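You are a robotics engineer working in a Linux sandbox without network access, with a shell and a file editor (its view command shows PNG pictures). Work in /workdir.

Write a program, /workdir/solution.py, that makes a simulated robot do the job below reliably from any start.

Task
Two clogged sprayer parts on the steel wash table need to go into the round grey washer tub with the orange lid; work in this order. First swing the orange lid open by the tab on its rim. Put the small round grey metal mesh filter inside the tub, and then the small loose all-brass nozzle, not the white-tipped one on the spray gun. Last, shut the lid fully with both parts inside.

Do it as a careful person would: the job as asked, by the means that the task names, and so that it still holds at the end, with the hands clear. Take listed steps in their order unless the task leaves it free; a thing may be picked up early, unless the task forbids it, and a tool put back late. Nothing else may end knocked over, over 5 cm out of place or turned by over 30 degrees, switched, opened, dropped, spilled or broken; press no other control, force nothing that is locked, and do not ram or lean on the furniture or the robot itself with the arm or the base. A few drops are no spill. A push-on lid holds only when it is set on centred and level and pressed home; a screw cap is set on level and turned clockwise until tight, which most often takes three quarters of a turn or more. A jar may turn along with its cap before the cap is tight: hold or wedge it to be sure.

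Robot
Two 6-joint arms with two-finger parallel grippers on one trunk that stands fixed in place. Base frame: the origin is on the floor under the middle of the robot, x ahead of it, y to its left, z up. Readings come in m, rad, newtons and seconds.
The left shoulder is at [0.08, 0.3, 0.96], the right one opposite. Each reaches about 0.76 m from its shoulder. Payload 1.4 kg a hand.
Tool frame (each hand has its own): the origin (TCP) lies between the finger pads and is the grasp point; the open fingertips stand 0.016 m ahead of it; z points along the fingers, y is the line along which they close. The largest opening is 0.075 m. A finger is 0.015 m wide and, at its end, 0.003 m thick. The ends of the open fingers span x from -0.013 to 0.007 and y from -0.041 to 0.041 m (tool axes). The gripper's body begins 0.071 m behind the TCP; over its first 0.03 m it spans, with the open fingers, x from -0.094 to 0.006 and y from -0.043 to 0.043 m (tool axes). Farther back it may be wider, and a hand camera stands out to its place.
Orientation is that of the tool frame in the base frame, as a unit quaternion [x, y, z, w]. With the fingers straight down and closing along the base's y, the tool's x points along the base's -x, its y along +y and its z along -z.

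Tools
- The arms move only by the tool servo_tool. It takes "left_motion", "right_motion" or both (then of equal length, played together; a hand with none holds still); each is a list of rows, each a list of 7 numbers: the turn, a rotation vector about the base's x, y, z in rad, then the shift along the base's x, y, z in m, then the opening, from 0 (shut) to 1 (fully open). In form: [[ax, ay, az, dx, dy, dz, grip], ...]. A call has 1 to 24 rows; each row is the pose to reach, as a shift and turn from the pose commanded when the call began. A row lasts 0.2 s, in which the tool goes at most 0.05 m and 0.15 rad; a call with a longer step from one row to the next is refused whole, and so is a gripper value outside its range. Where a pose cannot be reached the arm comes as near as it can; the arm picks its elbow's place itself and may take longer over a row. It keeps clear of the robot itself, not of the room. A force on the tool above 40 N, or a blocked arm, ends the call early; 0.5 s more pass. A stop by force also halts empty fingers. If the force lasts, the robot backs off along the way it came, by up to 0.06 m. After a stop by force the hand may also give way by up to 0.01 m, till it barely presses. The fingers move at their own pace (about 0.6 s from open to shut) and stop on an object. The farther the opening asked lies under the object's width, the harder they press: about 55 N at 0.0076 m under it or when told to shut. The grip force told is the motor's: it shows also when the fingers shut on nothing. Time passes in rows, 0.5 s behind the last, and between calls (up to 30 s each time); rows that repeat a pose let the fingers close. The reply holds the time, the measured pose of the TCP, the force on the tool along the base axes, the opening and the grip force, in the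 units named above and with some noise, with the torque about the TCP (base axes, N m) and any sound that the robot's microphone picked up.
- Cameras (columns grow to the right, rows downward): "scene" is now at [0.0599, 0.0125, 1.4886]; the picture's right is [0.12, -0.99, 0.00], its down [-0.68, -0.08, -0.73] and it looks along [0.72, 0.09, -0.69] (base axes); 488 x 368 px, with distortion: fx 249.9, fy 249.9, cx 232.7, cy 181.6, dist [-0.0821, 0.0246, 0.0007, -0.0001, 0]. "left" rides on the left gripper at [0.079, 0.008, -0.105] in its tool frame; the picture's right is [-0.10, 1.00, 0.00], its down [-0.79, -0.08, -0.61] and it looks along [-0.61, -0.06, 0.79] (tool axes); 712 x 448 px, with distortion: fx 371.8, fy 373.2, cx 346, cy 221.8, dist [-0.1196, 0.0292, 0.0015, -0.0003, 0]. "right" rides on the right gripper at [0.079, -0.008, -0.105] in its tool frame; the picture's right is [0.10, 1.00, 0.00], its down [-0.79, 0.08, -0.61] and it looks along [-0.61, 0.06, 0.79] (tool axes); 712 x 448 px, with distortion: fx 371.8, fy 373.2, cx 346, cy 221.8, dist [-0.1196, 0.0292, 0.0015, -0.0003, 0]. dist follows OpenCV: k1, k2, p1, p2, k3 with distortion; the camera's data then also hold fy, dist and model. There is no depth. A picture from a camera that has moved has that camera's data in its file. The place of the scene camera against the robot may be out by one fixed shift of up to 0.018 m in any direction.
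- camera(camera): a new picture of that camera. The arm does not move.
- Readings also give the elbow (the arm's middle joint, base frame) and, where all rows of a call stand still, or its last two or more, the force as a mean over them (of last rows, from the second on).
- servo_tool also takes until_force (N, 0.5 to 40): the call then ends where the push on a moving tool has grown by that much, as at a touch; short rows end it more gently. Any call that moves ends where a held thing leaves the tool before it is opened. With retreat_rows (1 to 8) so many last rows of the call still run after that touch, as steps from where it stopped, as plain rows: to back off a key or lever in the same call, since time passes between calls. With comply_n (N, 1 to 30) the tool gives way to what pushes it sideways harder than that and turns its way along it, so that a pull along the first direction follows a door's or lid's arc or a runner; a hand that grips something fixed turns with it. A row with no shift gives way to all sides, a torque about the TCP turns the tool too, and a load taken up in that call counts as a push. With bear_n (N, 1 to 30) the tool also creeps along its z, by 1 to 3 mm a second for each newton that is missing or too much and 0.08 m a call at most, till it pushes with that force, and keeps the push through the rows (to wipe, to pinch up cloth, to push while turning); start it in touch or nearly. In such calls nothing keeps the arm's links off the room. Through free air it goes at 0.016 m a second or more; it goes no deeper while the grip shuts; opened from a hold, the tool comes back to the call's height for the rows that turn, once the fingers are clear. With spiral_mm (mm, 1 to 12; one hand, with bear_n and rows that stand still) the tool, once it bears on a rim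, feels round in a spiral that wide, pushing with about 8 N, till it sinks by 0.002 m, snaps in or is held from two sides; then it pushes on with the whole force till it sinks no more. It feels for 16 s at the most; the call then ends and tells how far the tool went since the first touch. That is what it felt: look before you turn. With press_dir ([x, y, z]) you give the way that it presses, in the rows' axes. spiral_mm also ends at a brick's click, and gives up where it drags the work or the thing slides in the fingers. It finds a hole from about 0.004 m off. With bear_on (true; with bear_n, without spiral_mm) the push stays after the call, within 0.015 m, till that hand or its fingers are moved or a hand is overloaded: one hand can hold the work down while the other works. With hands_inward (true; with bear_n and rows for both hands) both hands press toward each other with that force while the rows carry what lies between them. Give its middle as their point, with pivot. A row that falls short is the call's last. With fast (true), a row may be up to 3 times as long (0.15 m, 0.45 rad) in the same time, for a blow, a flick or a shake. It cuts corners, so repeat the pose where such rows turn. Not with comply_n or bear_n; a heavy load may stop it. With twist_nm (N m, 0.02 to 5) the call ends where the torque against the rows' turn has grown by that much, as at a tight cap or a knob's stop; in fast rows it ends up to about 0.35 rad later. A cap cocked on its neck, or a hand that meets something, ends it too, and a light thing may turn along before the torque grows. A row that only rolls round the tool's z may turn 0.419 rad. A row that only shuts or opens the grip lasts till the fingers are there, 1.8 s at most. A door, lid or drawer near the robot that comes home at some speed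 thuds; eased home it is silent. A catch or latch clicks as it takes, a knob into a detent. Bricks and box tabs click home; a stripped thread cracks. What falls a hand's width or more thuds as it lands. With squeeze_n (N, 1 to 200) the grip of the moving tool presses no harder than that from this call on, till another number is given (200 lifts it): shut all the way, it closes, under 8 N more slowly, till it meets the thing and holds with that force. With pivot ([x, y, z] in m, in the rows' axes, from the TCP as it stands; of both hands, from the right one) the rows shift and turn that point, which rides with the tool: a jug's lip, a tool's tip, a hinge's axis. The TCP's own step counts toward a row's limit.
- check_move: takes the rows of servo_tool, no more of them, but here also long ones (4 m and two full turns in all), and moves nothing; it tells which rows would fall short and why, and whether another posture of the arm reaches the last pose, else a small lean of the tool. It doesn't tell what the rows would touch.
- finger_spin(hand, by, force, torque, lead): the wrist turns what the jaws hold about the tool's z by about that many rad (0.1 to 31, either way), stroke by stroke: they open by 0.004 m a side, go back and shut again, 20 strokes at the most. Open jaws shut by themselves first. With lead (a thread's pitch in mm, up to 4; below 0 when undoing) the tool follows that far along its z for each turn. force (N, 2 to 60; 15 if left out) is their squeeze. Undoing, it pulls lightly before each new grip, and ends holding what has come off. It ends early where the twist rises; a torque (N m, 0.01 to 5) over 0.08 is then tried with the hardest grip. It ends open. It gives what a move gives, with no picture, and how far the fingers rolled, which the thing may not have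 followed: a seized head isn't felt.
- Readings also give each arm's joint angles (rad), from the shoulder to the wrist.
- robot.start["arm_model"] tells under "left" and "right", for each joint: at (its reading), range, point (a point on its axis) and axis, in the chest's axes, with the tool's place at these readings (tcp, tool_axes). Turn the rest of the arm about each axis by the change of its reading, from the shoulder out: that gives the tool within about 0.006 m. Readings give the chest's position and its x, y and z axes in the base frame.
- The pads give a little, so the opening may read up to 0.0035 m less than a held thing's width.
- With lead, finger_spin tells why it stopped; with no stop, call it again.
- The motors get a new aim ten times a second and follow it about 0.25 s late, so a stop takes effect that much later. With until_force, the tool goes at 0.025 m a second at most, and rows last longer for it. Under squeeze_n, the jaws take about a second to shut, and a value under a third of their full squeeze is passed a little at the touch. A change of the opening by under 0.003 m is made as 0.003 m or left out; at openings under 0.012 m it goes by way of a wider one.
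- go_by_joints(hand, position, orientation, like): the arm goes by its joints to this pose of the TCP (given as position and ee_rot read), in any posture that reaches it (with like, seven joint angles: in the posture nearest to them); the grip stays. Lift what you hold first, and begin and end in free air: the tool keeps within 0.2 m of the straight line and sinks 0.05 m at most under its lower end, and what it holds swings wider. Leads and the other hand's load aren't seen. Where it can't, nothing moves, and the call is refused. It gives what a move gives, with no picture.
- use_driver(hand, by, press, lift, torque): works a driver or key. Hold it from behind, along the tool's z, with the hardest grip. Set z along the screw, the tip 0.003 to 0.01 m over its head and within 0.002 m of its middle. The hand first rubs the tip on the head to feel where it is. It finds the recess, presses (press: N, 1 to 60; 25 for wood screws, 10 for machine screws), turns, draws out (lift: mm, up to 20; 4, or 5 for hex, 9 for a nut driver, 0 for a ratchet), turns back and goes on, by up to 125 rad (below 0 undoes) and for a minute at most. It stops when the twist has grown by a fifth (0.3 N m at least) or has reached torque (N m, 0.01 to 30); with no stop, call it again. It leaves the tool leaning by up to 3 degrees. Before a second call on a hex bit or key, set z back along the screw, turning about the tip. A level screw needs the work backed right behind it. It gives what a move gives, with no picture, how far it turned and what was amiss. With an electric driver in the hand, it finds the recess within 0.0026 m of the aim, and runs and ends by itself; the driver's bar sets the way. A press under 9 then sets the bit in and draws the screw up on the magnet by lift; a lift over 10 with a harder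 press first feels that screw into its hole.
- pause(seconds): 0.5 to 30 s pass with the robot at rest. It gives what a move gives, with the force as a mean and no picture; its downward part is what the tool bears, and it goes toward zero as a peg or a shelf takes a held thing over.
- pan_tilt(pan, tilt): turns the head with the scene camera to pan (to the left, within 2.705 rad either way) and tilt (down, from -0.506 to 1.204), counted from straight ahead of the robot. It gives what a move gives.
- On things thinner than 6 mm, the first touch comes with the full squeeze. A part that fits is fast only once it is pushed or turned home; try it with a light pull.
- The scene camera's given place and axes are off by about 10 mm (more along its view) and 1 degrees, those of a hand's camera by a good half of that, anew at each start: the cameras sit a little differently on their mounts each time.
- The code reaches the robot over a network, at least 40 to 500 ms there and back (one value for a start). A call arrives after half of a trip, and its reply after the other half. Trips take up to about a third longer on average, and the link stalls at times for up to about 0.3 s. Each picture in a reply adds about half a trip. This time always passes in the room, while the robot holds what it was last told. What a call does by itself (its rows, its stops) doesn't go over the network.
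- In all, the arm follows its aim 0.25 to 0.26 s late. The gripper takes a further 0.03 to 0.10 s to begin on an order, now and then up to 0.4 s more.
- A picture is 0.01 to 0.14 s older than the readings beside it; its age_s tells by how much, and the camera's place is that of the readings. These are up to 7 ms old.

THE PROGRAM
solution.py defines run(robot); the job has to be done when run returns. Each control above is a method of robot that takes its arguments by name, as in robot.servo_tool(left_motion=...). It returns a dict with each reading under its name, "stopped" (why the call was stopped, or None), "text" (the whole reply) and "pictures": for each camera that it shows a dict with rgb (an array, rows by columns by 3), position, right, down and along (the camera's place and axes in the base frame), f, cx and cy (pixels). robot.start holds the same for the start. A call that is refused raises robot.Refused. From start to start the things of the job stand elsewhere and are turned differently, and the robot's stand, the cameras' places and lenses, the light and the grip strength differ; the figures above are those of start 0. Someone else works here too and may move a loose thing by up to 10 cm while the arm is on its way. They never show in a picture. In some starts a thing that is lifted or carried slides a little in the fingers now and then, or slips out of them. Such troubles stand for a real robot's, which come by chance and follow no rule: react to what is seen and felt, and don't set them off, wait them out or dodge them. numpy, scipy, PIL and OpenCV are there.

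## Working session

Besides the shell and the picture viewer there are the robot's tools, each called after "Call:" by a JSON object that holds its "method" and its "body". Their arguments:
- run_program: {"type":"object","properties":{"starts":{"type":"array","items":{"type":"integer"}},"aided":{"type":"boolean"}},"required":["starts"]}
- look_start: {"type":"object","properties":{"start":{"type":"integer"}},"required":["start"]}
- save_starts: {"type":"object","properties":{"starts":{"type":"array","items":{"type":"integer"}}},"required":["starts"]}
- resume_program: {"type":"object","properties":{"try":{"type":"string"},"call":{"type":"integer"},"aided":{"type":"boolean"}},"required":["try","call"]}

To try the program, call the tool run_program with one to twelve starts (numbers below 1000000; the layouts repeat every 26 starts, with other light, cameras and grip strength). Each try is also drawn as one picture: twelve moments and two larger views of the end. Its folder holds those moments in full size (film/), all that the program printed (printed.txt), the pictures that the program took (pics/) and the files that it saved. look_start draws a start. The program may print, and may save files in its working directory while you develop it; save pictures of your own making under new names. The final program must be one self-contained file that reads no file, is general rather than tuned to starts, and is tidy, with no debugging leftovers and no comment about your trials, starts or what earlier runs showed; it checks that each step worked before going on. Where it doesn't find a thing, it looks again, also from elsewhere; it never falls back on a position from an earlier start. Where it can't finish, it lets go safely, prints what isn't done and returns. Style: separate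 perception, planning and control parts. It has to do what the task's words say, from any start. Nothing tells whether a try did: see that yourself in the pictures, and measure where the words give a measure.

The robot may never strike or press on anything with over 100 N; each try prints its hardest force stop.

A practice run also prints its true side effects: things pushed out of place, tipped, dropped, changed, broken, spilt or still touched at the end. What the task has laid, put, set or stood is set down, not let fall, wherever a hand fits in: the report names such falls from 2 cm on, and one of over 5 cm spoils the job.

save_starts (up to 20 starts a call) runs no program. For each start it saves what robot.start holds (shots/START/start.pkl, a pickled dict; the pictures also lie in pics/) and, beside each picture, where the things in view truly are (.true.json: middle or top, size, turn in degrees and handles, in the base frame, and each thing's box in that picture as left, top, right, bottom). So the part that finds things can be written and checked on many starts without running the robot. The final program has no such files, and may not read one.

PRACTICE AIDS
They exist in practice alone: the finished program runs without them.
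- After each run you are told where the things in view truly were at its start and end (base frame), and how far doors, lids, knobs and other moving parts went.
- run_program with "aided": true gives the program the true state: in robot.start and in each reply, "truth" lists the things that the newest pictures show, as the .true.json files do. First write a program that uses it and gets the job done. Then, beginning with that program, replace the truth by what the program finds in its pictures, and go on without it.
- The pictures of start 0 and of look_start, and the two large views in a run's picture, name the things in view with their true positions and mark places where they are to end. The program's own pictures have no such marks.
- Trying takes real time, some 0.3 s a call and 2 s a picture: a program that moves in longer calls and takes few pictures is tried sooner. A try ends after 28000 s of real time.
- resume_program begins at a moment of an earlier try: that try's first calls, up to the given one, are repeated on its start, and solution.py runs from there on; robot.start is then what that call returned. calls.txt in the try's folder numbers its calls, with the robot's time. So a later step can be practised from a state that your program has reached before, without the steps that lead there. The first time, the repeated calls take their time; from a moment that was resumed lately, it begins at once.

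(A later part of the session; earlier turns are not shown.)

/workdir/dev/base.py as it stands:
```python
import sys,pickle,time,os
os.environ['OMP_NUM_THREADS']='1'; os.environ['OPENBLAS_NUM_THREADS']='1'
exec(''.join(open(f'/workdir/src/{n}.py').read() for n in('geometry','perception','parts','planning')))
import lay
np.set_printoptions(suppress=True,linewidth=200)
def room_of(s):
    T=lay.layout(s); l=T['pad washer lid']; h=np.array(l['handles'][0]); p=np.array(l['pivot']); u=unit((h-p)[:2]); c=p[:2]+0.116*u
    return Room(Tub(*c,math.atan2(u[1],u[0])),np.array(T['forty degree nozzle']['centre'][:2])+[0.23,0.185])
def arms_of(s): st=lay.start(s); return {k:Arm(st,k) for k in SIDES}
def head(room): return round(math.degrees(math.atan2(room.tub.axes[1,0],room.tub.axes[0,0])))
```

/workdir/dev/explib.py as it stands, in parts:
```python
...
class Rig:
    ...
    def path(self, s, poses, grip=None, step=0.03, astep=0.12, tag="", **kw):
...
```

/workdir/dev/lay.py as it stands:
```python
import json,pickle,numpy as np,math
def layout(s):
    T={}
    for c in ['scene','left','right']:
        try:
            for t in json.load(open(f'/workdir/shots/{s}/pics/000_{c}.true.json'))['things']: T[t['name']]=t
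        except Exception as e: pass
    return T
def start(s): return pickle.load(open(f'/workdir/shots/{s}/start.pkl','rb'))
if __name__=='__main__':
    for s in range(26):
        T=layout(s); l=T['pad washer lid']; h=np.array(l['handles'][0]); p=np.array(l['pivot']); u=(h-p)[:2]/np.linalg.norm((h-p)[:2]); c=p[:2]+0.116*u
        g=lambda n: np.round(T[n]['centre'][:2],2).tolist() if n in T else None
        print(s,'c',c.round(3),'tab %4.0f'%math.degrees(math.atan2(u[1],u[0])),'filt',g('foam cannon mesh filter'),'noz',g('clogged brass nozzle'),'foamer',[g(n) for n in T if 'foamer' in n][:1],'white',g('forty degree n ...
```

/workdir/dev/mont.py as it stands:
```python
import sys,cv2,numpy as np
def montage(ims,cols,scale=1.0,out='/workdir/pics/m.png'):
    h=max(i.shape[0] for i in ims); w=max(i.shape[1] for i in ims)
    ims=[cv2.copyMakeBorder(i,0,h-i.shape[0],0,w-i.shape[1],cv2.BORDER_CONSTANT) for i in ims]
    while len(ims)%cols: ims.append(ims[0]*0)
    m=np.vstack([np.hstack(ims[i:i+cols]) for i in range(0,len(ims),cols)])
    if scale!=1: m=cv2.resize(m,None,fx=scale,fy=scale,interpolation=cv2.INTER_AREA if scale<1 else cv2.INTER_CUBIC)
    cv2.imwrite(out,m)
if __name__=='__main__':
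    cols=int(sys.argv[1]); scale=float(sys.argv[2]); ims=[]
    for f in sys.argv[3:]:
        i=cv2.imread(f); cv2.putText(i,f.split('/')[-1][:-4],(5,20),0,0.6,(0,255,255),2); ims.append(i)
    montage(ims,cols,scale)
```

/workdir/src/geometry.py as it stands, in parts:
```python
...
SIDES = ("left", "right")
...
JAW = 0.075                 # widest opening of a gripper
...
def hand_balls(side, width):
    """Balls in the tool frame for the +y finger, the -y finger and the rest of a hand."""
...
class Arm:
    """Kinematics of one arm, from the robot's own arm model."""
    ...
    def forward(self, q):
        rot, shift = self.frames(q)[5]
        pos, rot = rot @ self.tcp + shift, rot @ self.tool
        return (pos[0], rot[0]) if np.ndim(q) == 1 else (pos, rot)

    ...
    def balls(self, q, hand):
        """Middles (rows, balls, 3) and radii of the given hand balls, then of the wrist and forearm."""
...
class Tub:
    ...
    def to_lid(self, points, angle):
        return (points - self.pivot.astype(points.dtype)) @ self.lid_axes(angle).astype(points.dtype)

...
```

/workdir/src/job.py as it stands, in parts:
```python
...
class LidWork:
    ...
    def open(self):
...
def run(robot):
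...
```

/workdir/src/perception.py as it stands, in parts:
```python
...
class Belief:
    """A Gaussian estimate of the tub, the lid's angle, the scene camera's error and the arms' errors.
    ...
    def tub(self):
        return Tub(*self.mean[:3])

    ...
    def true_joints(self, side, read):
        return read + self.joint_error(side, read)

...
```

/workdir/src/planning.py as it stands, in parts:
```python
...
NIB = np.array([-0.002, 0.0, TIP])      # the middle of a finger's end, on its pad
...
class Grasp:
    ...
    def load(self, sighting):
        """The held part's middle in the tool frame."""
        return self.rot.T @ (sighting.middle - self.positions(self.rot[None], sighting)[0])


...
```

```bash
cd /workdir; grep -v "   lid " runs/014_start7/notes.txt | cut -c1-170 | head -34; echo; grep -v "   lid " runs/014_start0/notes.txt | cut -c1-200;  echo; grep -v "   lid " runs/014_start10/notes.txt | cut -c1-170
```

```text
  6 see_furniture foamer [ 0.842 -0.044] edge 0.390 err [22.2  5.8] (0s)
 15 see_furniture foamer [ 0.826 -0.058] edge 0.378 err [ 5.5 -7.8] (0s)
 30 flick right cost 0.2 height 0.075 (0s)
 30 plan_stroke right-1 cost 3.5 8>90 (3s)
 57 look m scene 0.57 [ 0.433 -0.221  0.808] | 0.53 [0.754 0.056 0.808] | 0.53 [0.809 0.141 0.808] next 0.53 size/floor [808.8 808.9] err [ 5.3 -7.5  0. ] tilt 0 (1s)
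 60 look m right 0.81 [ 0.428 -0.221  0.811] next 0.30 size/floor [254.1 265.9] err [ 0.2 -7.1  2.6] tilt 0 (1s)
 60 plan_transfer right cost 0.1 up [-0.41  0.   -0.91] y [-0.22  0.98  0.  ] clutter 305 (2s)
 63 look m right 0.76 [ 0.425 -0.218  0.813] size/floor [185.1 195.7] err [-2.9 -3.8  5. ] tilt 0 (0s)
 68 look m right 0.78 [ 0.424 -0.217  0.81 ] size/floor [154.1 158.9] err [-4.2 -2.8  2.5] tilt 0 (0s)
 71 set_grip right 0.000 -> 0.0304 tip z 0.8074 (0s)
 73 held err [-2.8 -3.1  2.3] tilt 1
 73 route right legs 2 clear 41 (0s)
 84 set_grip right 0.043 -> 0.0434 tip z 0.8228 (0s)
 87 look m right 0.25 [0.545 0.005 0.816] next 0.22 size/floor [259.8 246.5] err [ 6.6 11.3 -3.6] tilt 0 (1s)
 90 look m right 0.58L [ 0.539 -0.001  0.825] size/floor [326.3 310.7] err [1.  5.  4.9] tilt 0 (1s)
 92 look b scene 0.74 [0.399 0.225 0.817] | 0.35 [ 0.591 -0.265  0.817] | 0.33 [0.471 0.419 0.817] next 0.35 size/floor [789.9 793. ] (1s)
 95 look b left 0.69 [0.398 0.226 0.818] next 0.00 size/floor [260.8 271.3] err [ 6.5 -8.3  1.4] tilt 0 (1s)
 95 plan_transfer left cost 1.7 up [ 0.07  0.   -1.  ] y [-0.01  1.    0.  ] clutter 1001 (3s)
 98 look b left 0.67 [0.401 0.227 0.819] size/floor [216.9 224.1] err [ 9.6 -6.8  1.7] tilt 0 (0s)
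103 look b left 0.32 [0.401 0.228 0.819] size/floor [172.6 178.2] err [10.  -6.4  2.4] tilt 0 (0s)
103 SETBACK the brass nozzle is not where it was
109 look b left 0.69 [0.397 0.225 0.819] next 0.00 size/floor [257.2 270.9] err [ 5.9 -8.7  1.8] tilt 0 (1s)
109 plan_transfer left cost 2.0 up [ 0.14  0.   -0.99] y [-0.01  1.    0.  ] clutter 997 (4s)
112 look b left 0.65 [0.398 0.227 0.82 ] size/floor [210.8 224.9] err [ 7.1 -6.5  3.4] tilt 0 (0s)
117 look b left 0.22 [0.399 0.228 0.821] size/floor [171.  180.6] err [ 8.4 -6.4  4. ] tilt 0 (0s)
117 SETBACK the brass nozzle is not where it was
123 look b left 0.71 [0.398 0.225 0.819] next 0.00 size/floor [258.8 270.6] err [ 6.6 -8.6  1.6] tilt 0 (1s)
123 plan_transfer left cost 2.2 up [ 0.14  0.   -0.99] y [-0.01  1.    0.  ] clutter 1002 (4s)
126 look b left 0.62 [0.398 0.228 0.82 ] size/floor [210.5 224.2] err [ 6.9 -6.4  3.4] tilt 0 (0s)
131 look b left 0.18 [0.4   0.228 0.821] size/floor [170.8 180.6] err [ 8.6 -6.5  4.1] tilt 0 (0s)
131 SETBACK the brass nozzle is not where it was
137 look b left 0.71 [0.397 0.226 0.819] next 0.00 size/floor [256.4 270. ] err [ 6.3 -8.1  1.8] tilt 0 (1s)
137 plan_transfer left cost 1.7 up [ 0.14  0.   -0.99] y [-0.08  1.    0.  ] clutter 999 (3s)
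140 look b left 0.59 [0.398 0.228 0.82 ] size/floor [209.7 223.4] err [ 6.8 -6.3  3.4] tilt 0 (0s)

  6 see_furniture foamer [ 0.868 -0.1  ] edge 0.416 err [-2.1  0.4] (0s)
 15 see_furniture foamer [ 0.867 -0.102] edge 0.416 err [-3.3 -2.3] (0s)
 16 route right legs 2 clear 35 (0s)
 28 flick right cost 0.3 height 0.075 (0s)
 33 flick right cost 0.3 height 0.095 (0s)
 33 plan_stroke right-1 cost 4.6 9>88 (5s)
 59 look m scene 0.49 [ 0.559 -0.208  0.808] | 0.40 [ 0.395 -0.043  0.808] | 0.39 [ 0.649 -0.414  0.808] next 0.40 size/floor [864.4 866.4] (1s)
 62 look m right 0.72 [ 0.553 -0.211  0.811] next 0.33 size/floor [280.9 297.7] err [-2.2 -1.7  2.8] tilt 0 (1s)
 62 plan_transfer right cost 0.1 up [-0.47  0.   -0.88] y [-0.97  0.23  0.  ] clutter 145 (2s)
 65 look m right 0.73 [ 0.555 -0.211  0.814] size/floor [195.  209.5] err [-0.2 -1.5  6. ] tilt 0 (0s)
 71 look m right 0.78 [ 0.554 -0.213  0.814] size/floor [154.9 167.4] err [-0.6 -4.3  5.9] tilt 0 (0s)
 74 set_grip right 0.000 -> 0.0303 tip z 0.8101 (0s)
 76 held err [-1.2 -7.3  6. ] tilt 3
 77 route right legs 2 clear 32 (0s)
 87 set_grip right 0.043 -> 0.0432 tip z 0.8247 (0s)
 90 look m right 0.21 [0.637 0.011 0.817] next 0.19 size/floor [318.2 301. ] err [83.7 36.6 -2.8] tilt 0 (1s)
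 91 route right legs 2 clear 35 (0s)
 93 look m right 0.74 [ 0.555 -0.025  0.819] next 0.20 size/floor [332.7 327.2] err [ 1.9  0.5 -0.5] tilt 0 (0s)
 95 look b scene 0.76 [0.488 0.17  0.817] | 0.50 [0.508 0.379 0.817] | 0.43 [ 0.642 -0.302  0.817] next 0.50 size/floor [809.1 809.1] err [ 0.   1.6 -0. ] tilt 0 (1s)
 98 look b left 0.70 [0.487 0.166 0.818] next 0.00 size/floor [257.6 264.5] err [-1.4 -2.   1. ] tilt 0 (1s)
 98 plan_transfer left cost 0.1 up [-0.14  0.   -0.99] y [0.86 0.5  0.  ] clutter 340 (3s)
101 look b left 0.61 [0.485 0.169 0.819] size/floor [201.6 207.2] err [-2.9  0.9  1.8] tilt 0 (0s)
106 look b left 0.48 [0.486 0.168 0.818] size/floor [161.2 163.9] err [-1.9  0.4  1.3] tilt 0 (0s)
113 set_grip left 0.000 -> 0.0150 tip z 0.8196 (0s)
115 held err [-0.   4.4 15.2] tilt 1
115 route left legs 2 clear 31 (1s)
126 settle miss 13.6 (0s)
127 set_grip left 0.028 -> 0.0275 tip z 0.8318 (0s)
130 look b left 0.58L [0.595 0.008 0.827] size/floor [219.  233.9] err [-2.8  4.   4.4] tilt 90 (2s)
130 plan_stroke left1 cost 16.7 88>3 (2s)
131 route left legs 3 clear 31 (1s)
142 settle miss 26.8 (0s)
155    ! ['heard: click', 'stopped in row 7 (left hand): the force on the tool passed its limit at 40 N (the readings are from after the stop); the commanded pose is now the mea', 'stopped in row 7 (l

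  6 see_furniture foamer [0.812 0.   ] edge 0.362 err [-8.4  0.4] (0s)
 16 see_furniture foamer [0.813 0.005] edge 0.362 err [-7.   4.6] (0s)
 30 flick left cost 0.3 height 0.075 (0s)
 38 flick left cost 0.3 height 0.095 (0s)
 38 plan_stroke left1 cost 2.9 12>90 (3s)
 67 look m scene 0.62 [ 0.801 -0.057  0.808] | 0.58 [ 0.397 -0.281  0.808] | 0.40 [ 0.572 -0.077  0.808] next 0.58 size/floor [ 997.7 1000. ] err [401.1 221.9   0. ] tilt
 70 look m right 0.81 [ 0.39  -0.282  0.812] next 0.22 size/floor [251.3 268. ] err [-10.4  -2.9   3.6] tilt 0 (1s)
 70 plan_transfer right cost 1.7 up [-0.21  0.   -0.98] y [-0.01  1.    0.  ] clutter 659 (2s)
 73 look m right 0.81 [ 0.39  -0.281  0.814] size/floor [188.2 200.9] err [-9.6 -1.9  5.8] tilt 0 (0s)
 79 look m right 0.80 [ 0.389 -0.281  0.813] size/floor [152.8 161.5] err [-10.5  -1.6   5.1] tilt 0 (0s)
 83 set_grip right 0.000 -> 0.0305 tip z 0.8073 (0s)
 85 held err [-11.2  -0.4   2.5] tilt 1
 85 route right legs None clear 0 (6s)
 85 SETBACK there is no free way for the right arm
 87 route right legs 4 clear 17 (4s)
 98 settle miss 4.8 (0s)
 99 set_grip right 0.043 -> 0.0435 tip z 0.8402 (0s)
102 look m right 0.62 [0.598 0.063 0.82 ] next 0.29 size/floor [271.8 270.7] err [ 0.8  4.9 -0.3] tilt 0 (1s)
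103 route right legs 4 clear 17 (2s)
106 look b scene 0.79 [0.484 0.219 0.817] | 0.42 [ 0.585 -0.205  0.817] | 0.38 [0.451 0.478 0.817] next 0.42 size/floor [812.6 812.3] err [-7.   0.8 -0. ] tilt 0 (1s)
109 look b left 0.69 [0.48  0.218 0.817] next 0.00 size/floor [248.7 250.5] err [-10.6   0.3   0.3] tilt 0 (1s)
109 plan_transfer left cost 0.0 up [-0.41  0.   -0.91] y [0.2  0.98 0.  ] clutter 65 (2s)
112 look b left -0.66 [0.496 0.193 0.81 ] size/floor [218.4 197.7] err [ 81.4 -67.5  -6.5] tilt 0 (0s)
112 SETBACK the brass nozzle is not where it was
117 look b left 0.66 [0.405 0.26  0.817] next 0.00 size/floor [253.5 253.4] err [-10.3  -0.8  -0. ] tilt 0 (1s)
117 plan_transfer left cost 0.0 up [-0.07  0.   -1.  ] y [0.13 0.99 0.  ] clutter 634 (2s)
120 look b left 0.69 [0.403 0.261 0.817] size/floor [190.6 191.2] err [-11.7   0.2   0.2] tilt 0 (0s)
125 look b left 0.67 [0.403 0.261 0.816] size/floor [152.9 151.2] err [-12.3   0.5  -0.9] tilt 0 (0s)
129 set_grip left 0.000 -> 0.0147 tip z 0.8151 (0s)
131 held err [-12.8   0.9  -2.6] tilt 2
131 route left legs 2 clear 47 (0s)
142 set_grip left 0.028 -> 0.0278 tip z 0.8333 (0s)
145 look b left 0.74 [0.561 0.037 0.832] next 0.00 size/floor [200.5 210.2] err [-8.8  1.4  3.4] tilt 0 (0s)
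145 plan_stroke right0 cost 4.1 92>3 (6s)
146 set_grip right 0.000 -> 0.0000 tip z 1.0887 (0s)
169    ! ['heard: click']
171 route right legs 2 clear 39 (0s)
```

```bash
cd /workdir; cat > dev/shots.py <<'E'
"""shots run:n:n ... -> montage of the pictures taken at those calls"""
import sys,pickle,cv2; sys.path.insert(0,'/workdir/dev')
from mont import montage
ims=[]; args=sys.argv[1:]; cols,scale=3,0.7
if args[0][0]=='-': cols,scale=args.pop(0)[1:].split(','); cols=int(cols); scale=float(scale)
for a in args:
    run,*idx=a.split(':'); L=pickle.load(open(f'/workdir/runs/{run}/log.pkl','rb'))
    for n in idx:
        e=next(e for e in L if e.get('n')==int(n))
        for k,p in e['reply']['pictures'].items():
            im=p['rgb'][...,::-1].copy(); cv2.putText(im,f'{run[:3]}/{run.split("start")[1]} {n} {k}',(5,20),0,0.6,(0,255,255),2); ims.append(im)
montage(ims,cols,scale)
E
python3 dev/shots.py 014_start4:45:58:66:88 014_start7:103:117; ls runs/014_start4/film
```

```text
00_0s.png
01_22s.png
02_44s.png
03_60s.png
04_75s.png
05_92s.png
06_107s.png
07_126s.png
08_144s.png
09_172s.png
10_196s.png
11_223s.png
```

View /workdir/pics/m.png

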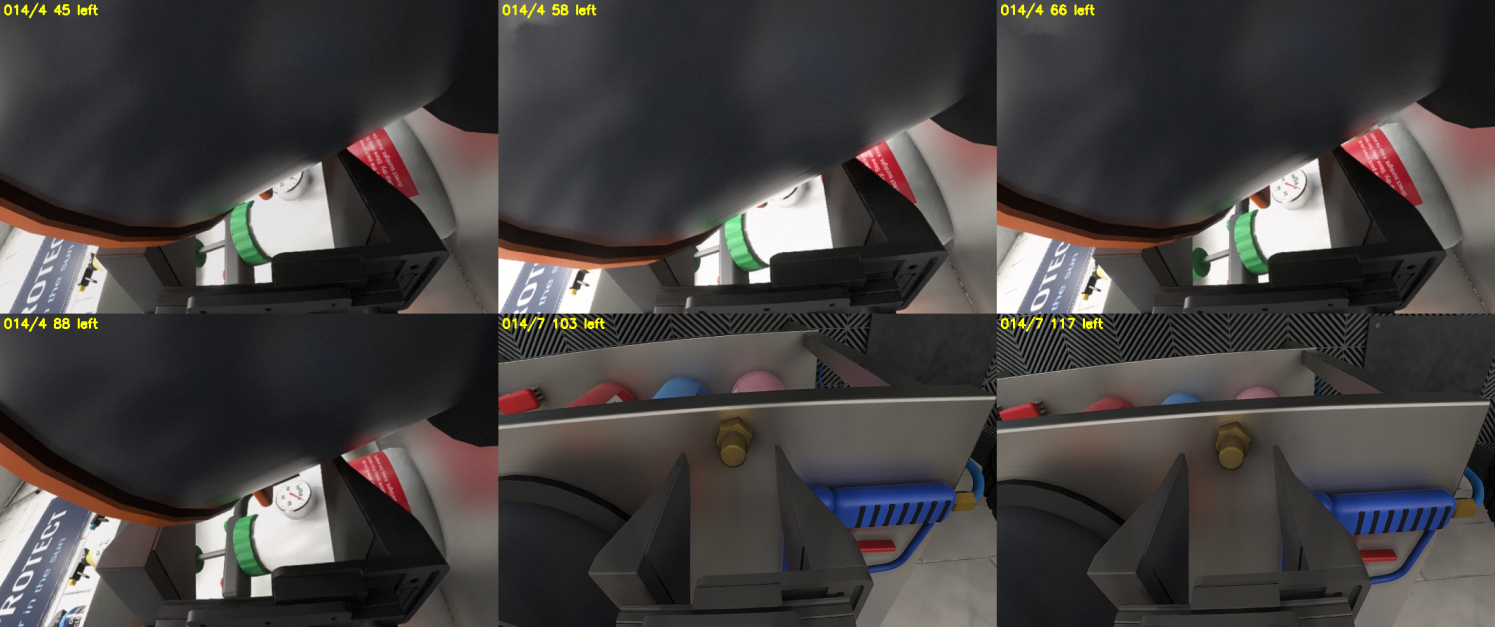

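```bash
cd /workdir; cat > dev/trace.py <<'E'
"""trace run a b side: nib position in tub axes (believed), forces, per call"""
import sys; sys.path.insert(0,'/workdir/dev')
from base import *
def trace(run,a,b,side,nib=(0,0,0)):
    L=pickle.load(open(f'/workdir/runs/{run}/log.pkl','rb')); st=L[0]['reply']; arms={k:Arm(st,k) for k in SIDES}; B=Belief(arms); arm=arms[side]
    for e in L:
        if e['name']=='lid': B.mean=e['after']
        if a<=e.get('n',-1)<=b and e['name']=='servo_tool' and side+'_motion' in e['kw']:
            r=e['reply']; q=B.true_joints(side,np.array(r[side+'_joint angles'])[Arm.JOINTS]); pos,rot=arm.forward(q); t=B.tub
            rows=np.array(e['kw'][side+'_motion'])
            print(e['n'],len(rows),'F' if e['kw'].get('fast') else ' ','d',(rows[-1,3:6]*1000).round(),'nib',(t.to_lid(pos+rot@(NIB+nib),B.angle)*1000).round(),'F',np.round(r[side+'_wrist_force']),'q',q.round(2),'z',(t.axes.T@rot[:,2]).round(2),'y',(t.axes.T@rot[:,1]).round(2), 'SHORT' if 'short' in r['text'] else '')
if __name__=='__main__':
    trace(sys.argv[1],int(sys.argv[2]),int(sys.argv[3]),sys.argv[4],[0,float(sys.argv[5])*JAW/2,0])
E
python3 dev/trace.py 014_start4 41 118 left -1; python3 - <<'E'
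import pickle
L=pickle.load(open('/workdir/runs/014_start4/log.pkl','rb'))
print([e for e in L if e.get('n')==55][0]['reply']['text'])
E
```

```text
42 1   d [-0.  0.  0.] nib [210.  99.  81.] F [-5.  0.  2.] q [ 0.15  1.2   1.   -0.84  0.29  1.23] z [ 0.03 -1.    0.06] y [ 0.52 -0.03 -0.85] 
43 1   d [-1. -1. -4.] nib [210.  99.  75.] F [-9.  2.  2.] q [ 0.15  1.22  1.   -0.84  0.29  1.23] z [ 0.03 -1.    0.06] y [ 0.51 -0.03 -0.86] 
44 9   d [ -1. -86. -55.] nib [206.  15.  38.] F [-2.  2.  2.] q [ 0.29  1.44  0.67 -0.7   0.43  1.17] z [ 0.03 -1.    0.07] y [ 0.53 -0.04 -0.85] 
47 1   d [ 0. -0.  0.] nib [205.  15.  39.] F [-2.  1.  2.] q [ 0.29  1.44  0.67 -0.7   0.43  1.17] z [ 0.03 -1.    0.07] y [ 0.53 -0.04 -0.85] 
48 1   d [-3. -4. -6.] nib [205.  14.  40.] F [ 8.  0. -0.] q [ 0.29  1.46  0.64 -0.7   0.43  1.17] z [ 0.03 -1.    0.07] y [ 0.53 -0.05 -0.84] 
49 1   d [-4. -2. -7.] nib [205.  13.  39.] F [-4.  3.  6.] q [ 0.29  1.45  0.65 -0.71  0.43  1.17] z [ 0.03 -1.    0.07] y [ 0.53 -0.05 -0.85] 
50 1   d [-3. -2. -6.] nib [204.  13.  39.] F [3. 2. 5.] q [ 0.3   1.45  0.67 -0.72  0.44  1.17] z [ 0.03 -1.    0.07] y [ 0.53 -0.05 -0.85] 
51 1   d [0. 0. 0.] nib [204.  13.  39.] F [1. 3. 4.] q [ 0.3   1.45  0.67 -0.72  0.44  1.17] z [ 0.03 -1.    0.07] y [ 0.53 -0.05 -0.85] 
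52 1   d [-2. -1. -6.] nib [204.  13.  38.] F [-11.   6.   9.] q [ 0.3   1.45  0.67 -0.72  0.44  1.18] z [ 0.03 -1.    0.07] y [ 0.52 -0.04 -0.85] 
53 1   d [-2. -1. -5.] nib [204.  13.  38.] F [-2.  3.  6.] q [ 0.3   1.44  0.67 -0.71  0.44  1.17] z [ 0.03 -1.    0.07] y [ 0.53 -0.04 -0.85] 
54 1   d [-2. -1. -5.] nib [204.  12.  38.] F [4. 3. 5.] q [ 0.3   1.45  0.67 -0.71  0.44  1.17] z [ 0.03 -1.    0.07] y [ 0.53 -0.04 -0.85] 
55 1 F d [-7. -1. 75.] nib [205.  11.  44.] F [ 3.  2. -4.] q [ 0.3   1.26  0.95 -0.66  0.53  1.12] z [ 0.13 -0.99  0.01] y [ 0.45  0.05 -0.89] 
56 6   d [  7.   1. -75.] nib [203.   7.  38.] F [-3.  4.  9.] q [ 0.3   1.44  0.67 -0.67  0.44  1.15] z [ 0.03 -1.    0.06] y [ 0.51 -0.03 -0.86] 
59 1   d [-2.  0.  1.] nib [205.   7.  39.] F [13. -1.  3.] q [ 0.3   1.42  0.71 -0.71  0.46  1.17] z [ 0.04 -1.    0.06] y [ 0.51 -0.03 -0.86] 
60 1   d [-3.  3. -4.] nib [204.   7.  37.] F [12. -1.  4.] q [ 0.3   1.42  0.72 -0.71  0.46  1.17] z [ 0.04 -1.    0.06] y [ 0.51 -0.03 -0.86] 
61 1   d [-2.  2. -1.] nib [204.   7.  38.] F [ 7. -1.  5.] q [ 0.3   1.42  0.72 -0.72  0.46  1.16] z [ 0.04 -1.    0.07] y [ 0.52 -0.04 -0.85] 
62 1   d [-1.  2. -0.] nib [203.   8.  38.] F [ 8. -2.  6.] q [ 0.3   1.42  0.72 -0.73  0.45  1.16] z [ 0.03 -1.    0.07] y [ 0.52 -0.04 -0.85] 
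63 1 F d [-9. -1. 95.] nib [200.  16.  49.] F [ 9. -1. -6.] q [ 0.3   1.21  1.03 -0.64  0.52  1.08] z [ 0.11 -0.99 -0.01] y [ 0.45  0.06 -0.89] 
64 7   d [  9.   1. -95.] nib [196.  14.  37.] F [-3.  3.  9.] q [ 0.3   1.42  0.72 -0.72  0.4   1.15] z [-0.01 -1.    0.06] y [ 0.54 -0.06 -0.84] 
67 1   d [-7.  3.  4.] nib [204.  12.  37.] F [ 9. -0.  5.] q [ 0.3   1.34  0.89 -0.81  0.47  1.15] z [ 0.03 -1.    0.07] y [ 0.52 -0.04 -0.85] 
68 1   d [-2. -2. -0.] nib [202.  12.  35.] F [-3.  2.  9.] q [ 0.3   1.35  0.89 -0.8   0.46  1.15] z [ 0.03 -1.    0.06] y [ 0.52 -0.04 -0.86] 
69 1 F d [-11.  -2. 115.] nib [200.  13.  52.] F [11.  1. -9.] q [ 0.3   1.15  1.1  -0.58  0.53  1.07] z [ 0.09 -0.99 -0.05] y [ 0.4   0.08 -0.91] 
70 8   d [  11.    2. -115.] nib [195.  12.  33.] F [-7.  4.  9.] q [ 0.3   1.34  0.9  -0.8   0.43  1.13] z [-0.01 -1.    0.05] y [ 0.53 -0.05 -0.85] 
73 1   d [-6.  0.  2.] nib [201.  11.  34.] F [ 9. -0.  5.] q [ 0.3   1.32  0.96 -0.85  0.46  1.15] z [ 0.01 -1.    0.06] y [ 0.52 -0.05 -0.85] 
74 1 F d [-13.  -2. 135.] nib [196.  18.  72.] F [  6.   2. -10.] q [ 0.3   1.05  1.21 -0.59  0.54  1.07] z [ 0.09 -0.99 -0.05] y [ 0.4   0.08 -0.91] 
75 10   d [  13.    2. -135.] nib [192.  12.  32.] F [-3.  3.  8.] q [ 0.31  1.3   0.99 -0.85  0.44  1.14] z [-0.02 -1.    0.06] y [ 0.52 -0.06 -0.85] 
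78 8   d [ 5. 77. 64.] nib [198.  85.  41.] F [ 2. -2.  1.] q [ 0.19  1.18  1.16 -0.85  0.24  1.16] z [-0.09 -1.    0.02] y [ 0.46 -0.06 -0.89] 
79 16   d [-155.  371.  200.] nib [135. 453. 182.] F [3. 1. 3.] q [-0.27 -0.19  1.73  0.69  1.56 -0.  ] z [ 0.78  0.09 -0.61] y [-0.12  0.99 -0.  ] 
81 1   d [0. 0. 0.] nib [139. 452. 181.] F [4. 1. 2.] q [-0.27 -0.19  1.73  0.69  1.56 -0.  ] z [ 0.78  0.09 -0.61] y [-0.12  0.99 -0.  ] 
82 17   d [ 170. -348. -178.] nib [221. 109.  73.] F [-8.  0.  3.] q [ 0.13  1.2   1.15 -1.14  0.29  1.49] z [-0.01 -0.99  0.1 ] y [ 0.41 -0.1  -0.91] 
85 1   d [ 0. -0. -0.] nib [221. 109.  73.] F [-6.  0.  2.] q [ 0.13  1.2   1.14 -1.14  0.29  1.49] z [-0.01 -0.99  0.1 ] y [ 0.41 -0.1  -0.9 ] 
86 1   d [-1. -1. -3.] nib [221. 109.  71.] F [-7.  0.  2.] q [ 0.14  1.22  1.12 -1.15  0.28  1.5 ] z [-0.02 -0.99  0.1 ] y [ 0.42 -0.1  -0.9 ] 
87 9   d [  2. -90. -40.] nib [213.  20.  43.] F [-13.   4.   6.] q [ 0.29  1.38  0.88 -0.95  0.43  1.37] z [-0.02 -0.99  0.11] y [ 0.42 -0.11 -0.9 ] 
90 1   d [0. 0. 0.] nib [213.  20.  42.] F [-8.  2.  3.] q [ 0.29  1.38  0.88 -0.95  0.43  1.37] z [-0.02 -0.99  0.11] y [ 0.42 -0.11 -0.9 ] 
91 1   d [-1. -2. -4.] nib [212.  17.  37.] F [-5.  2.  0.] q [ 0.29  1.39  0.87 -0.94  0.44  1.36] z [-0.02 -0.99  0.1 ] y [ 0.42 -0.1  -0.9 ] 
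92 1   d [0. 0. 0.] nib [213.  17.  36.] F [-5.  3.  3.] q [ 0.29  1.39  0.87 -0.93  0.44  1.35] z [-0.01 -0.99  0.1 ] y [ 0.42 -0.1  -0.9 ] 
93 1 F d [-7. -1. 75.] nib [212.  21.  71.] F [ 4.  1. -6.] q [ 0.29  1.2   1.07 -0.84  0.47  1.33] z [ 0.03 -1.    0.06] y [ 0.36 -0.05 -0.93] 
94 6   d [  7.   1. -75.] nib [213.  14.  36.] F [-8.  3.  3.] q [ 0.3   1.38  0.88 -0.91  0.44  1.34] z [-0.01 -1.    0.09] y [ 0.42 -0.09 -0.91] 
97 1   d [-1. -0.  0.] nib [213.  14.  36.] F [-3.  1.  2.] q [ 0.3   1.38  0.88 -0.92  0.44  1.34] z [-0.01 -1.    0.1 ] y [ 0.42 -0.09 -0.9 ] 
98 1   d [-1.  2.  1.] nib [212.  15.  37.] F [ 8. -2. -2.] q [ 0.3   1.38  0.89 -0.94  0.45  1.35] z [-0.01 -0.99  0.1 ] y [ 0.43 -0.1  -0.9 ] 
99 1   d [-0.  1.  1.] nib [213.  16.  37.] F [ 2. -0.  0.] q [ 0.3   1.38  0.89 -0.94  0.45  1.36] z [-0.01 -0.99  0.1 ] y [ 0.41 -0.1  -0.9 ] 
100 1 F d [-9. -1. 95.] nib [211.  25.  84.] F [ 6.  0. -7.] q [ 0.29  1.14  1.13 -0.82  0.48  1.33] z [ 0.05 -1.    0.06] y [ 0.34 -0.04 -0.94] 
101 7   d [  9.   1. -95.] nib [212.  19.  36.] F [-3.  1.  2.] q [ 0.29  1.38  0.9  -0.93  0.43  1.37] z [-0.02 -1.    0.09] y [ 0.39 -0.1  -0.91] 
104 1   d [-2.  1.  1.] nib [212.  19.  37.] F [ 9. -2. -2.] q [ 0.29  1.37  0.91 -0.95  0.43  1.37] z [-0.03 -0.99  0.1 ] y [ 0.4  -0.1  -0.91] 
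105 1   d [ 0. -2.  1.] nib [212.  18.  35.] F [ 6. -1. -1.] q [ 0.29  1.37  0.93 -0.97  0.44  1.37] z [-0.02 -0.99  0.1 ] y [ 0.41 -0.1  -0.91] 
106 1   d [ 0. -1.  3.] nib [212.  18.  36.] F [ 7.  0. -2.] q [ 0.29  1.36  0.93 -0.96  0.44  1.35] z [-0.01 -0.99  0.1 ] y [ 0.42 -0.1  -0.9 ] 
107 1   d [-0. -1.  2.] nib [212.  18.  35.] F [ 6. -0. -2.] q [ 0.29  1.36  0.94 -0.96  0.45  1.35] z [-0.01 -1.    0.1 ] y [ 0.41 -0.09 -0.91] 
108 1 F d [-11.  -2. 115.] nib [215.  18.  90.] F [ 3.  2. -8.] q [ 0.29  1.1   1.13 -0.68  0.51  1.3 ] z [ 0.06 -1.    0.01] y [ 0.28  0.01 -0.96] 
109 8   d [  11.    2. -115.] nib [211.  16.  41.] F [-5.  2.  2.] q [ 0.3   1.34  0.96 -0.95  0.45  1.35] z [-0.01 -1.    0.1 ] y [ 0.41 -0.09 -0.91] 
112 1   d [-0. -3. -1.] nib [212.  16.  44.] F [-4.  1.  2.] q [ 0.3   1.35  0.92 -0.94  0.45  1.35] z [-0.01 -0.99  0.1 ] y [ 0.42 -0.09 -0.9 ] 
113 1   d [-1.  1. -4.] nib [212.  15.  42.] F [ 0. -0.  0.] q [ 0.3   1.36  0.91 -0.94  0.45  1.35] z [-0.01 -0.99  0.1 ] y [ 0.42 -0.1  -0.9 ] 
114 1   d [-1.  1. -3.] nib [212.  16.  41.] F [-3.  0.  2.] q [ 0.3   1.37  0.9  -0.95  0.45  1.36] z [-0.01 -0.99  0.11] y [ 0.42 -0.1  -0.9 ] 
115 1   d [-1.  1. -2.] nib [211.  16.  41.] F [2. 0. 1.] q [ 0.3   1.37  0.9  -0.95  0.44  1.36] z [-0.01 -0.99  0.11] y [ 0.42 -0.1  -0.9 ] 
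116 1 F d [-13.  -2. 135.] nib [205.  25. 121.] F [-2.  3. -4.] q [ 0.29  1.04  1.17 -0.74  0.48  1.32] z [ 0.04 -1.    0.05] y [ 0.34 -0.03 -0.94] 
117 10   d [  13.    2. -135.] nib [210.  19.  35.] F [-8.  3.  3.] q [ 0.3   1.36  0.93 -0.95  0.43  1.36] z [-0.02 -1.    0.09] y [ 0.4  -0.09 -0.91] 
clock: 67.3
left_position: [0.6069, -0.0444, 0.893]
left_ee_rot: [0.072, 0.71, -0.664, 0.225]
left_wrist_force: [3.1, 1.8, -4.3]
left_torque: [0.0, -0.16, 0.16]
left_width: 0.0751
left_grip_force: 0.1
left_joint angles: [0.307, 1.311, 0.0, 0.955, -0.661, 0.532, 1.114]
left_elbow: [0.3219, 0.2171, 1.0281]
right_position: [0.4187, -0.4009, 1.0957]
right_ee_rot: [0.104, 0.897, -0.069, 0.424]
right_wrist_force: [0.3, -0.3, -0.6]
right_torque: [-0.03, 0.05, -0.02]
right_width: 0.0749
right_grip_force: 0.0
right_joint angles: [-0.265, -0.192, 0.0, 1.752, 0.693, 1.58, -0.04]
right_elbow: [0.031, -0.2919, 1.2191]
left joints allow a turn about the tool's z of: [3.142, -0.873]
chest position: [0.0002, -0.0, 0.9601]
chest axes: [[1.0, 0.0, -0.0001], [0.0, 1.0, 0.0], [0.0001, 0.0, 1.0]]
head pan, tilt: [-0.002, 0.778]
```

```bash
cd /workdir/dev; cat > /tmp/a.py <<'E'
import sys; sys.path.insert(0,'/workdir/dev')
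from base import *
from mont import montage
arm=arms_of(4)['left']
q=np.array([0.3,1.45,0.67,-0.71,0.44,1.17])
hand=np.vstack(hand_balls('left',JAW)); m,r=arm.balls(q,hand); m=m[0]
low=m[:,2]-r; k=np.argsort(low)[:8]; print(len(hand)); 
for i in k: print(i,m[i].round(3),r[i],low[i].round(3))
print(m[len(hand):].round(3))
E
python3 /tmp/a.py; python3 mont.py 2 1.0 ../runs/014_start4/film/04_75s.png ../runs/014_start4/film/05_92s.png; python3 shots.py -2,1.6 014_start4:57:65
```

```text
96
95 [0.53  0.054 0.856] 0.021 0.835
34 [0.635 0.014 0.871] 0.0125 0.858
29 [0.636 0.004 0.871] 0.0125 0.859
24 [ 0.635 -0.007  0.873] 0.0105 0.862
20 [ 0.634 -0.017  0.875] 0.008 0.867
94 [0.547 0.063 0.876] 0.009 0.867
33 [0.652 0.017 0.881] 0.0125 0.868
28 [0.653 0.007 0.881] 0.0125 0.869
[[0.347 0.211 1.049]
 [0.382 0.2   1.027]
 [0.418 0.189 1.004]
 [0.453 0.178 0.982]
 [0.488 0.167 0.96 ]
 [0.524 0.157 0.937]
 [0.559 0.146 0.915]
 [0.62  0.127 0.981]
 [0.617 0.128 1.004]
 [0.559 0.146 0.915]
 [0.59  0.136 0.946]
 [0.621 0.126 0.976]]
```

View /workdir/pics/m.png

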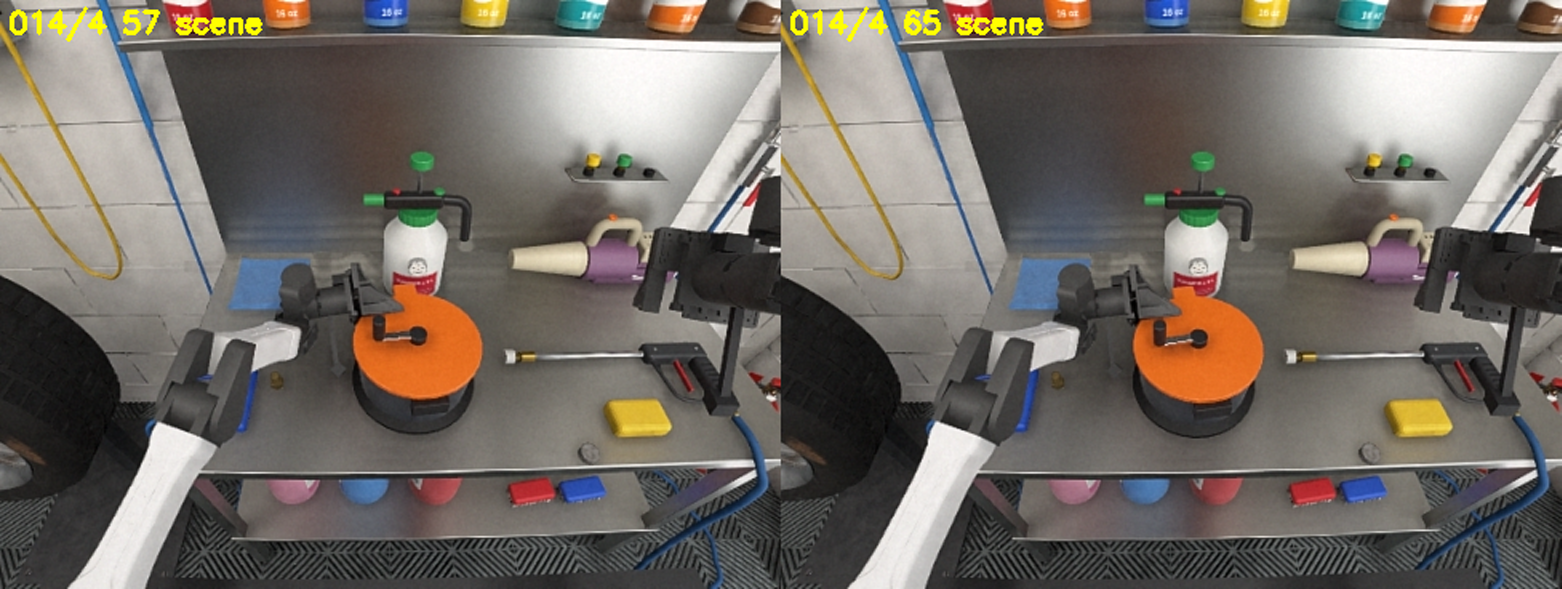

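```bash
cd /workdir/dev; cat t_tr.py; cat > t_turn.py <<'E'
from base import *
for s in range(26):
    r=room_of(s); T=lay.layout(s); f=T['foam cannon mesh filter']['centre']; n=T.get('clogged brass nozzle',{}).get('centre',[0,0])
    print(s,head(r),r.tub.middle[:2].round(3),'edge %.2f'%(r.foamer[0]-0.45),'foamer',(r.foamer-r.tub.middle[:2]).round(2),'f',np.round(f[:2],2),'n',np.round(n[:2],2))
E
python3 t_turn.py
```

```text
from base import *
NAME={FILTER:'foam cannon mesh filter',NOZZLE:'clogged brass nozzle'}
def one(arms,room,a,part,xy):
    S=Sighting(np.r_[xy,TABLE+part.height/2],np.eye(3),1,None); g=plan_transfer(arms,room,a,part,S,np.zeros((0,3)))
    if g is None: return 'NONE'
    d=plan_deposit(g.arm,room,a,part,g.load(S),g.rot[2]); R=Reach(g.arm,room,a,2*part.grip_radius+0.012)
    G=np.minimum(*R.gaps(np.array([d.joints(room.tub,l) for l in np.arange(0,0.121,0.01)]))); G[:2,R.ends[0]]+=0.015; cl=G.min(1)
    return '%s g%.1f up%4.1f d%.1f fall%3.0f cl%3.0f/%3.0f/%3.0f askew%3.0f'%(g.arm.side[0],g.cost,g.rot[2,0],d.cost,d.fall*1000,cl[0]*1000,cl.min()*1000,cl[-1]*1000,math.degrees(math.acos(min(1,d.rot[2]@g.rot[2]))))
if __name__=='__main__':
  for s in map(int,sys.argv[2:]):
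    room=room_of(s); arms=arms_of(s); a=math.radians(float(sys.argv[1])); t=time.time(); T=lay.layout(s); c=room.tub.middle[:2]
    print('%2d %4d'%(s,head(room)),' | '.join(one(arms,room,a,p,T[NAME[p]]['centre'][:2] if NAME[p] in T else c+[-0.05,dy]) for p,dy in((FILTER,-0.2),(NOZZLE,0.2))),'%.0fs'%(time.time()-t),flush=True)
0 -178 [ 0.575 -0.028] edge 0.42 foamer [ 0.29 -0.07] f [ 0.56 -0.21] n [0 0]
1 15 [0.523 0.067] edge 0.37 foamer [ 0.3  -0.07] f [ 0.44 -0.12] n [0.47 0.26]
2 -3 [0.512 0.054] edge 0.37 foamer [ 0.31 -0.05] f [ 0.42 -0.15] n [0.45 0.21]
3 100 [ 0.561 -0.017] edge 0.42 foamer [ 0.31 -0.03] f [ 0.44 -0.26] n [0.46 0.17]
4 1 [ 0.534 -0.078] edge 0.32 foamer [ 0.24 -0.02] f [ 0.34 -0.37] n [0.49 0.18]
5 93 [0.484 0.021] edge 0.37 foamer [ 0.34 -0.02] f [ 0.39 -0.27] n [0.44 0.26]
6 -151 [0.523 0.021] edge 0.37 foamer [ 0.3  -0.02] f [ 0.4  -0.18] n [0.43 0.29]
7 -92 [0.534 0.03 ] edge 0.37 foamer [ 0.29 -0.08] f [ 0.43 -0.21] n [0.39 0.23]
8 -1 [0.493 0.161] edge 0.37 foamer [ 0.33 -0.11] f [ 0.48 -0.09] n [0.52 0.34]
9 -78 [ 0.608 -0.003] edge 0.42 foamer [0.26 0.  ] f [ 0.45 -0.24] n [0.6  0.26]
10 80 [0.585 0.041] edge 0.37 foamer [ 0.24 -0.04] f [ 0.4  -0.28] n [0.49 0.22]
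11 80 [ 0.579 -0.033] edge 0.37 foamer [ 0.24 -0.02] f [ 0.41 -0.17] n [0.47 0.15]
12 0 [ 0.544 -0.021] edge 0.42 foamer [0.33 0.02] f [ 0.45 -0.23] n [0 0]
13 -90 [ 0.549 -0.007] edge 0.32 foamer [ 0.22 -0.04] f [ 0.37 -0.13] n [0.34 0.23]
14 94 [0.592 0.005] edge 0.42 foamer [ 0.28 -0.  ] f [ 0.45 -0.16] n [0.47 0.16]
15 -172 [ 0.557 -0.046] edge 0.37 foamer [ 0.26 -0.  ] f [ 0.41 -0.28] n [0.42 0.17]
16 -106 [0.481 0.018] edge 0.32 foamer [ 0.29 -0.07] f [ 0.42 -0.17] n [0.46 0.21]
17 -168 [ 0.601 -0.067] edge 0.42 foamer [0.27 0.02] f [ 0.46 -0.31] n [0 0]
18 180 [ 0.518 -0.075] edge 0.37 foamer [ 0.3  -0.02] f [ 0.5  -0.27] n [0.47 0.09]Traceback (most recent call last):
  File "/workdir/dev/t_turn.py", line 3, in <module>
    r=room_of(s); T=lay.layout(s); f=T['foam cannon mesh filter']['centre']; n=T.get('clogged brass nozzle',{}).get('centre',[0,0])
                                     ~^^^^^^^^^^^^^^^^^^^^^^^^^^^
KeyError: 'foam cannon mesh filter'
```

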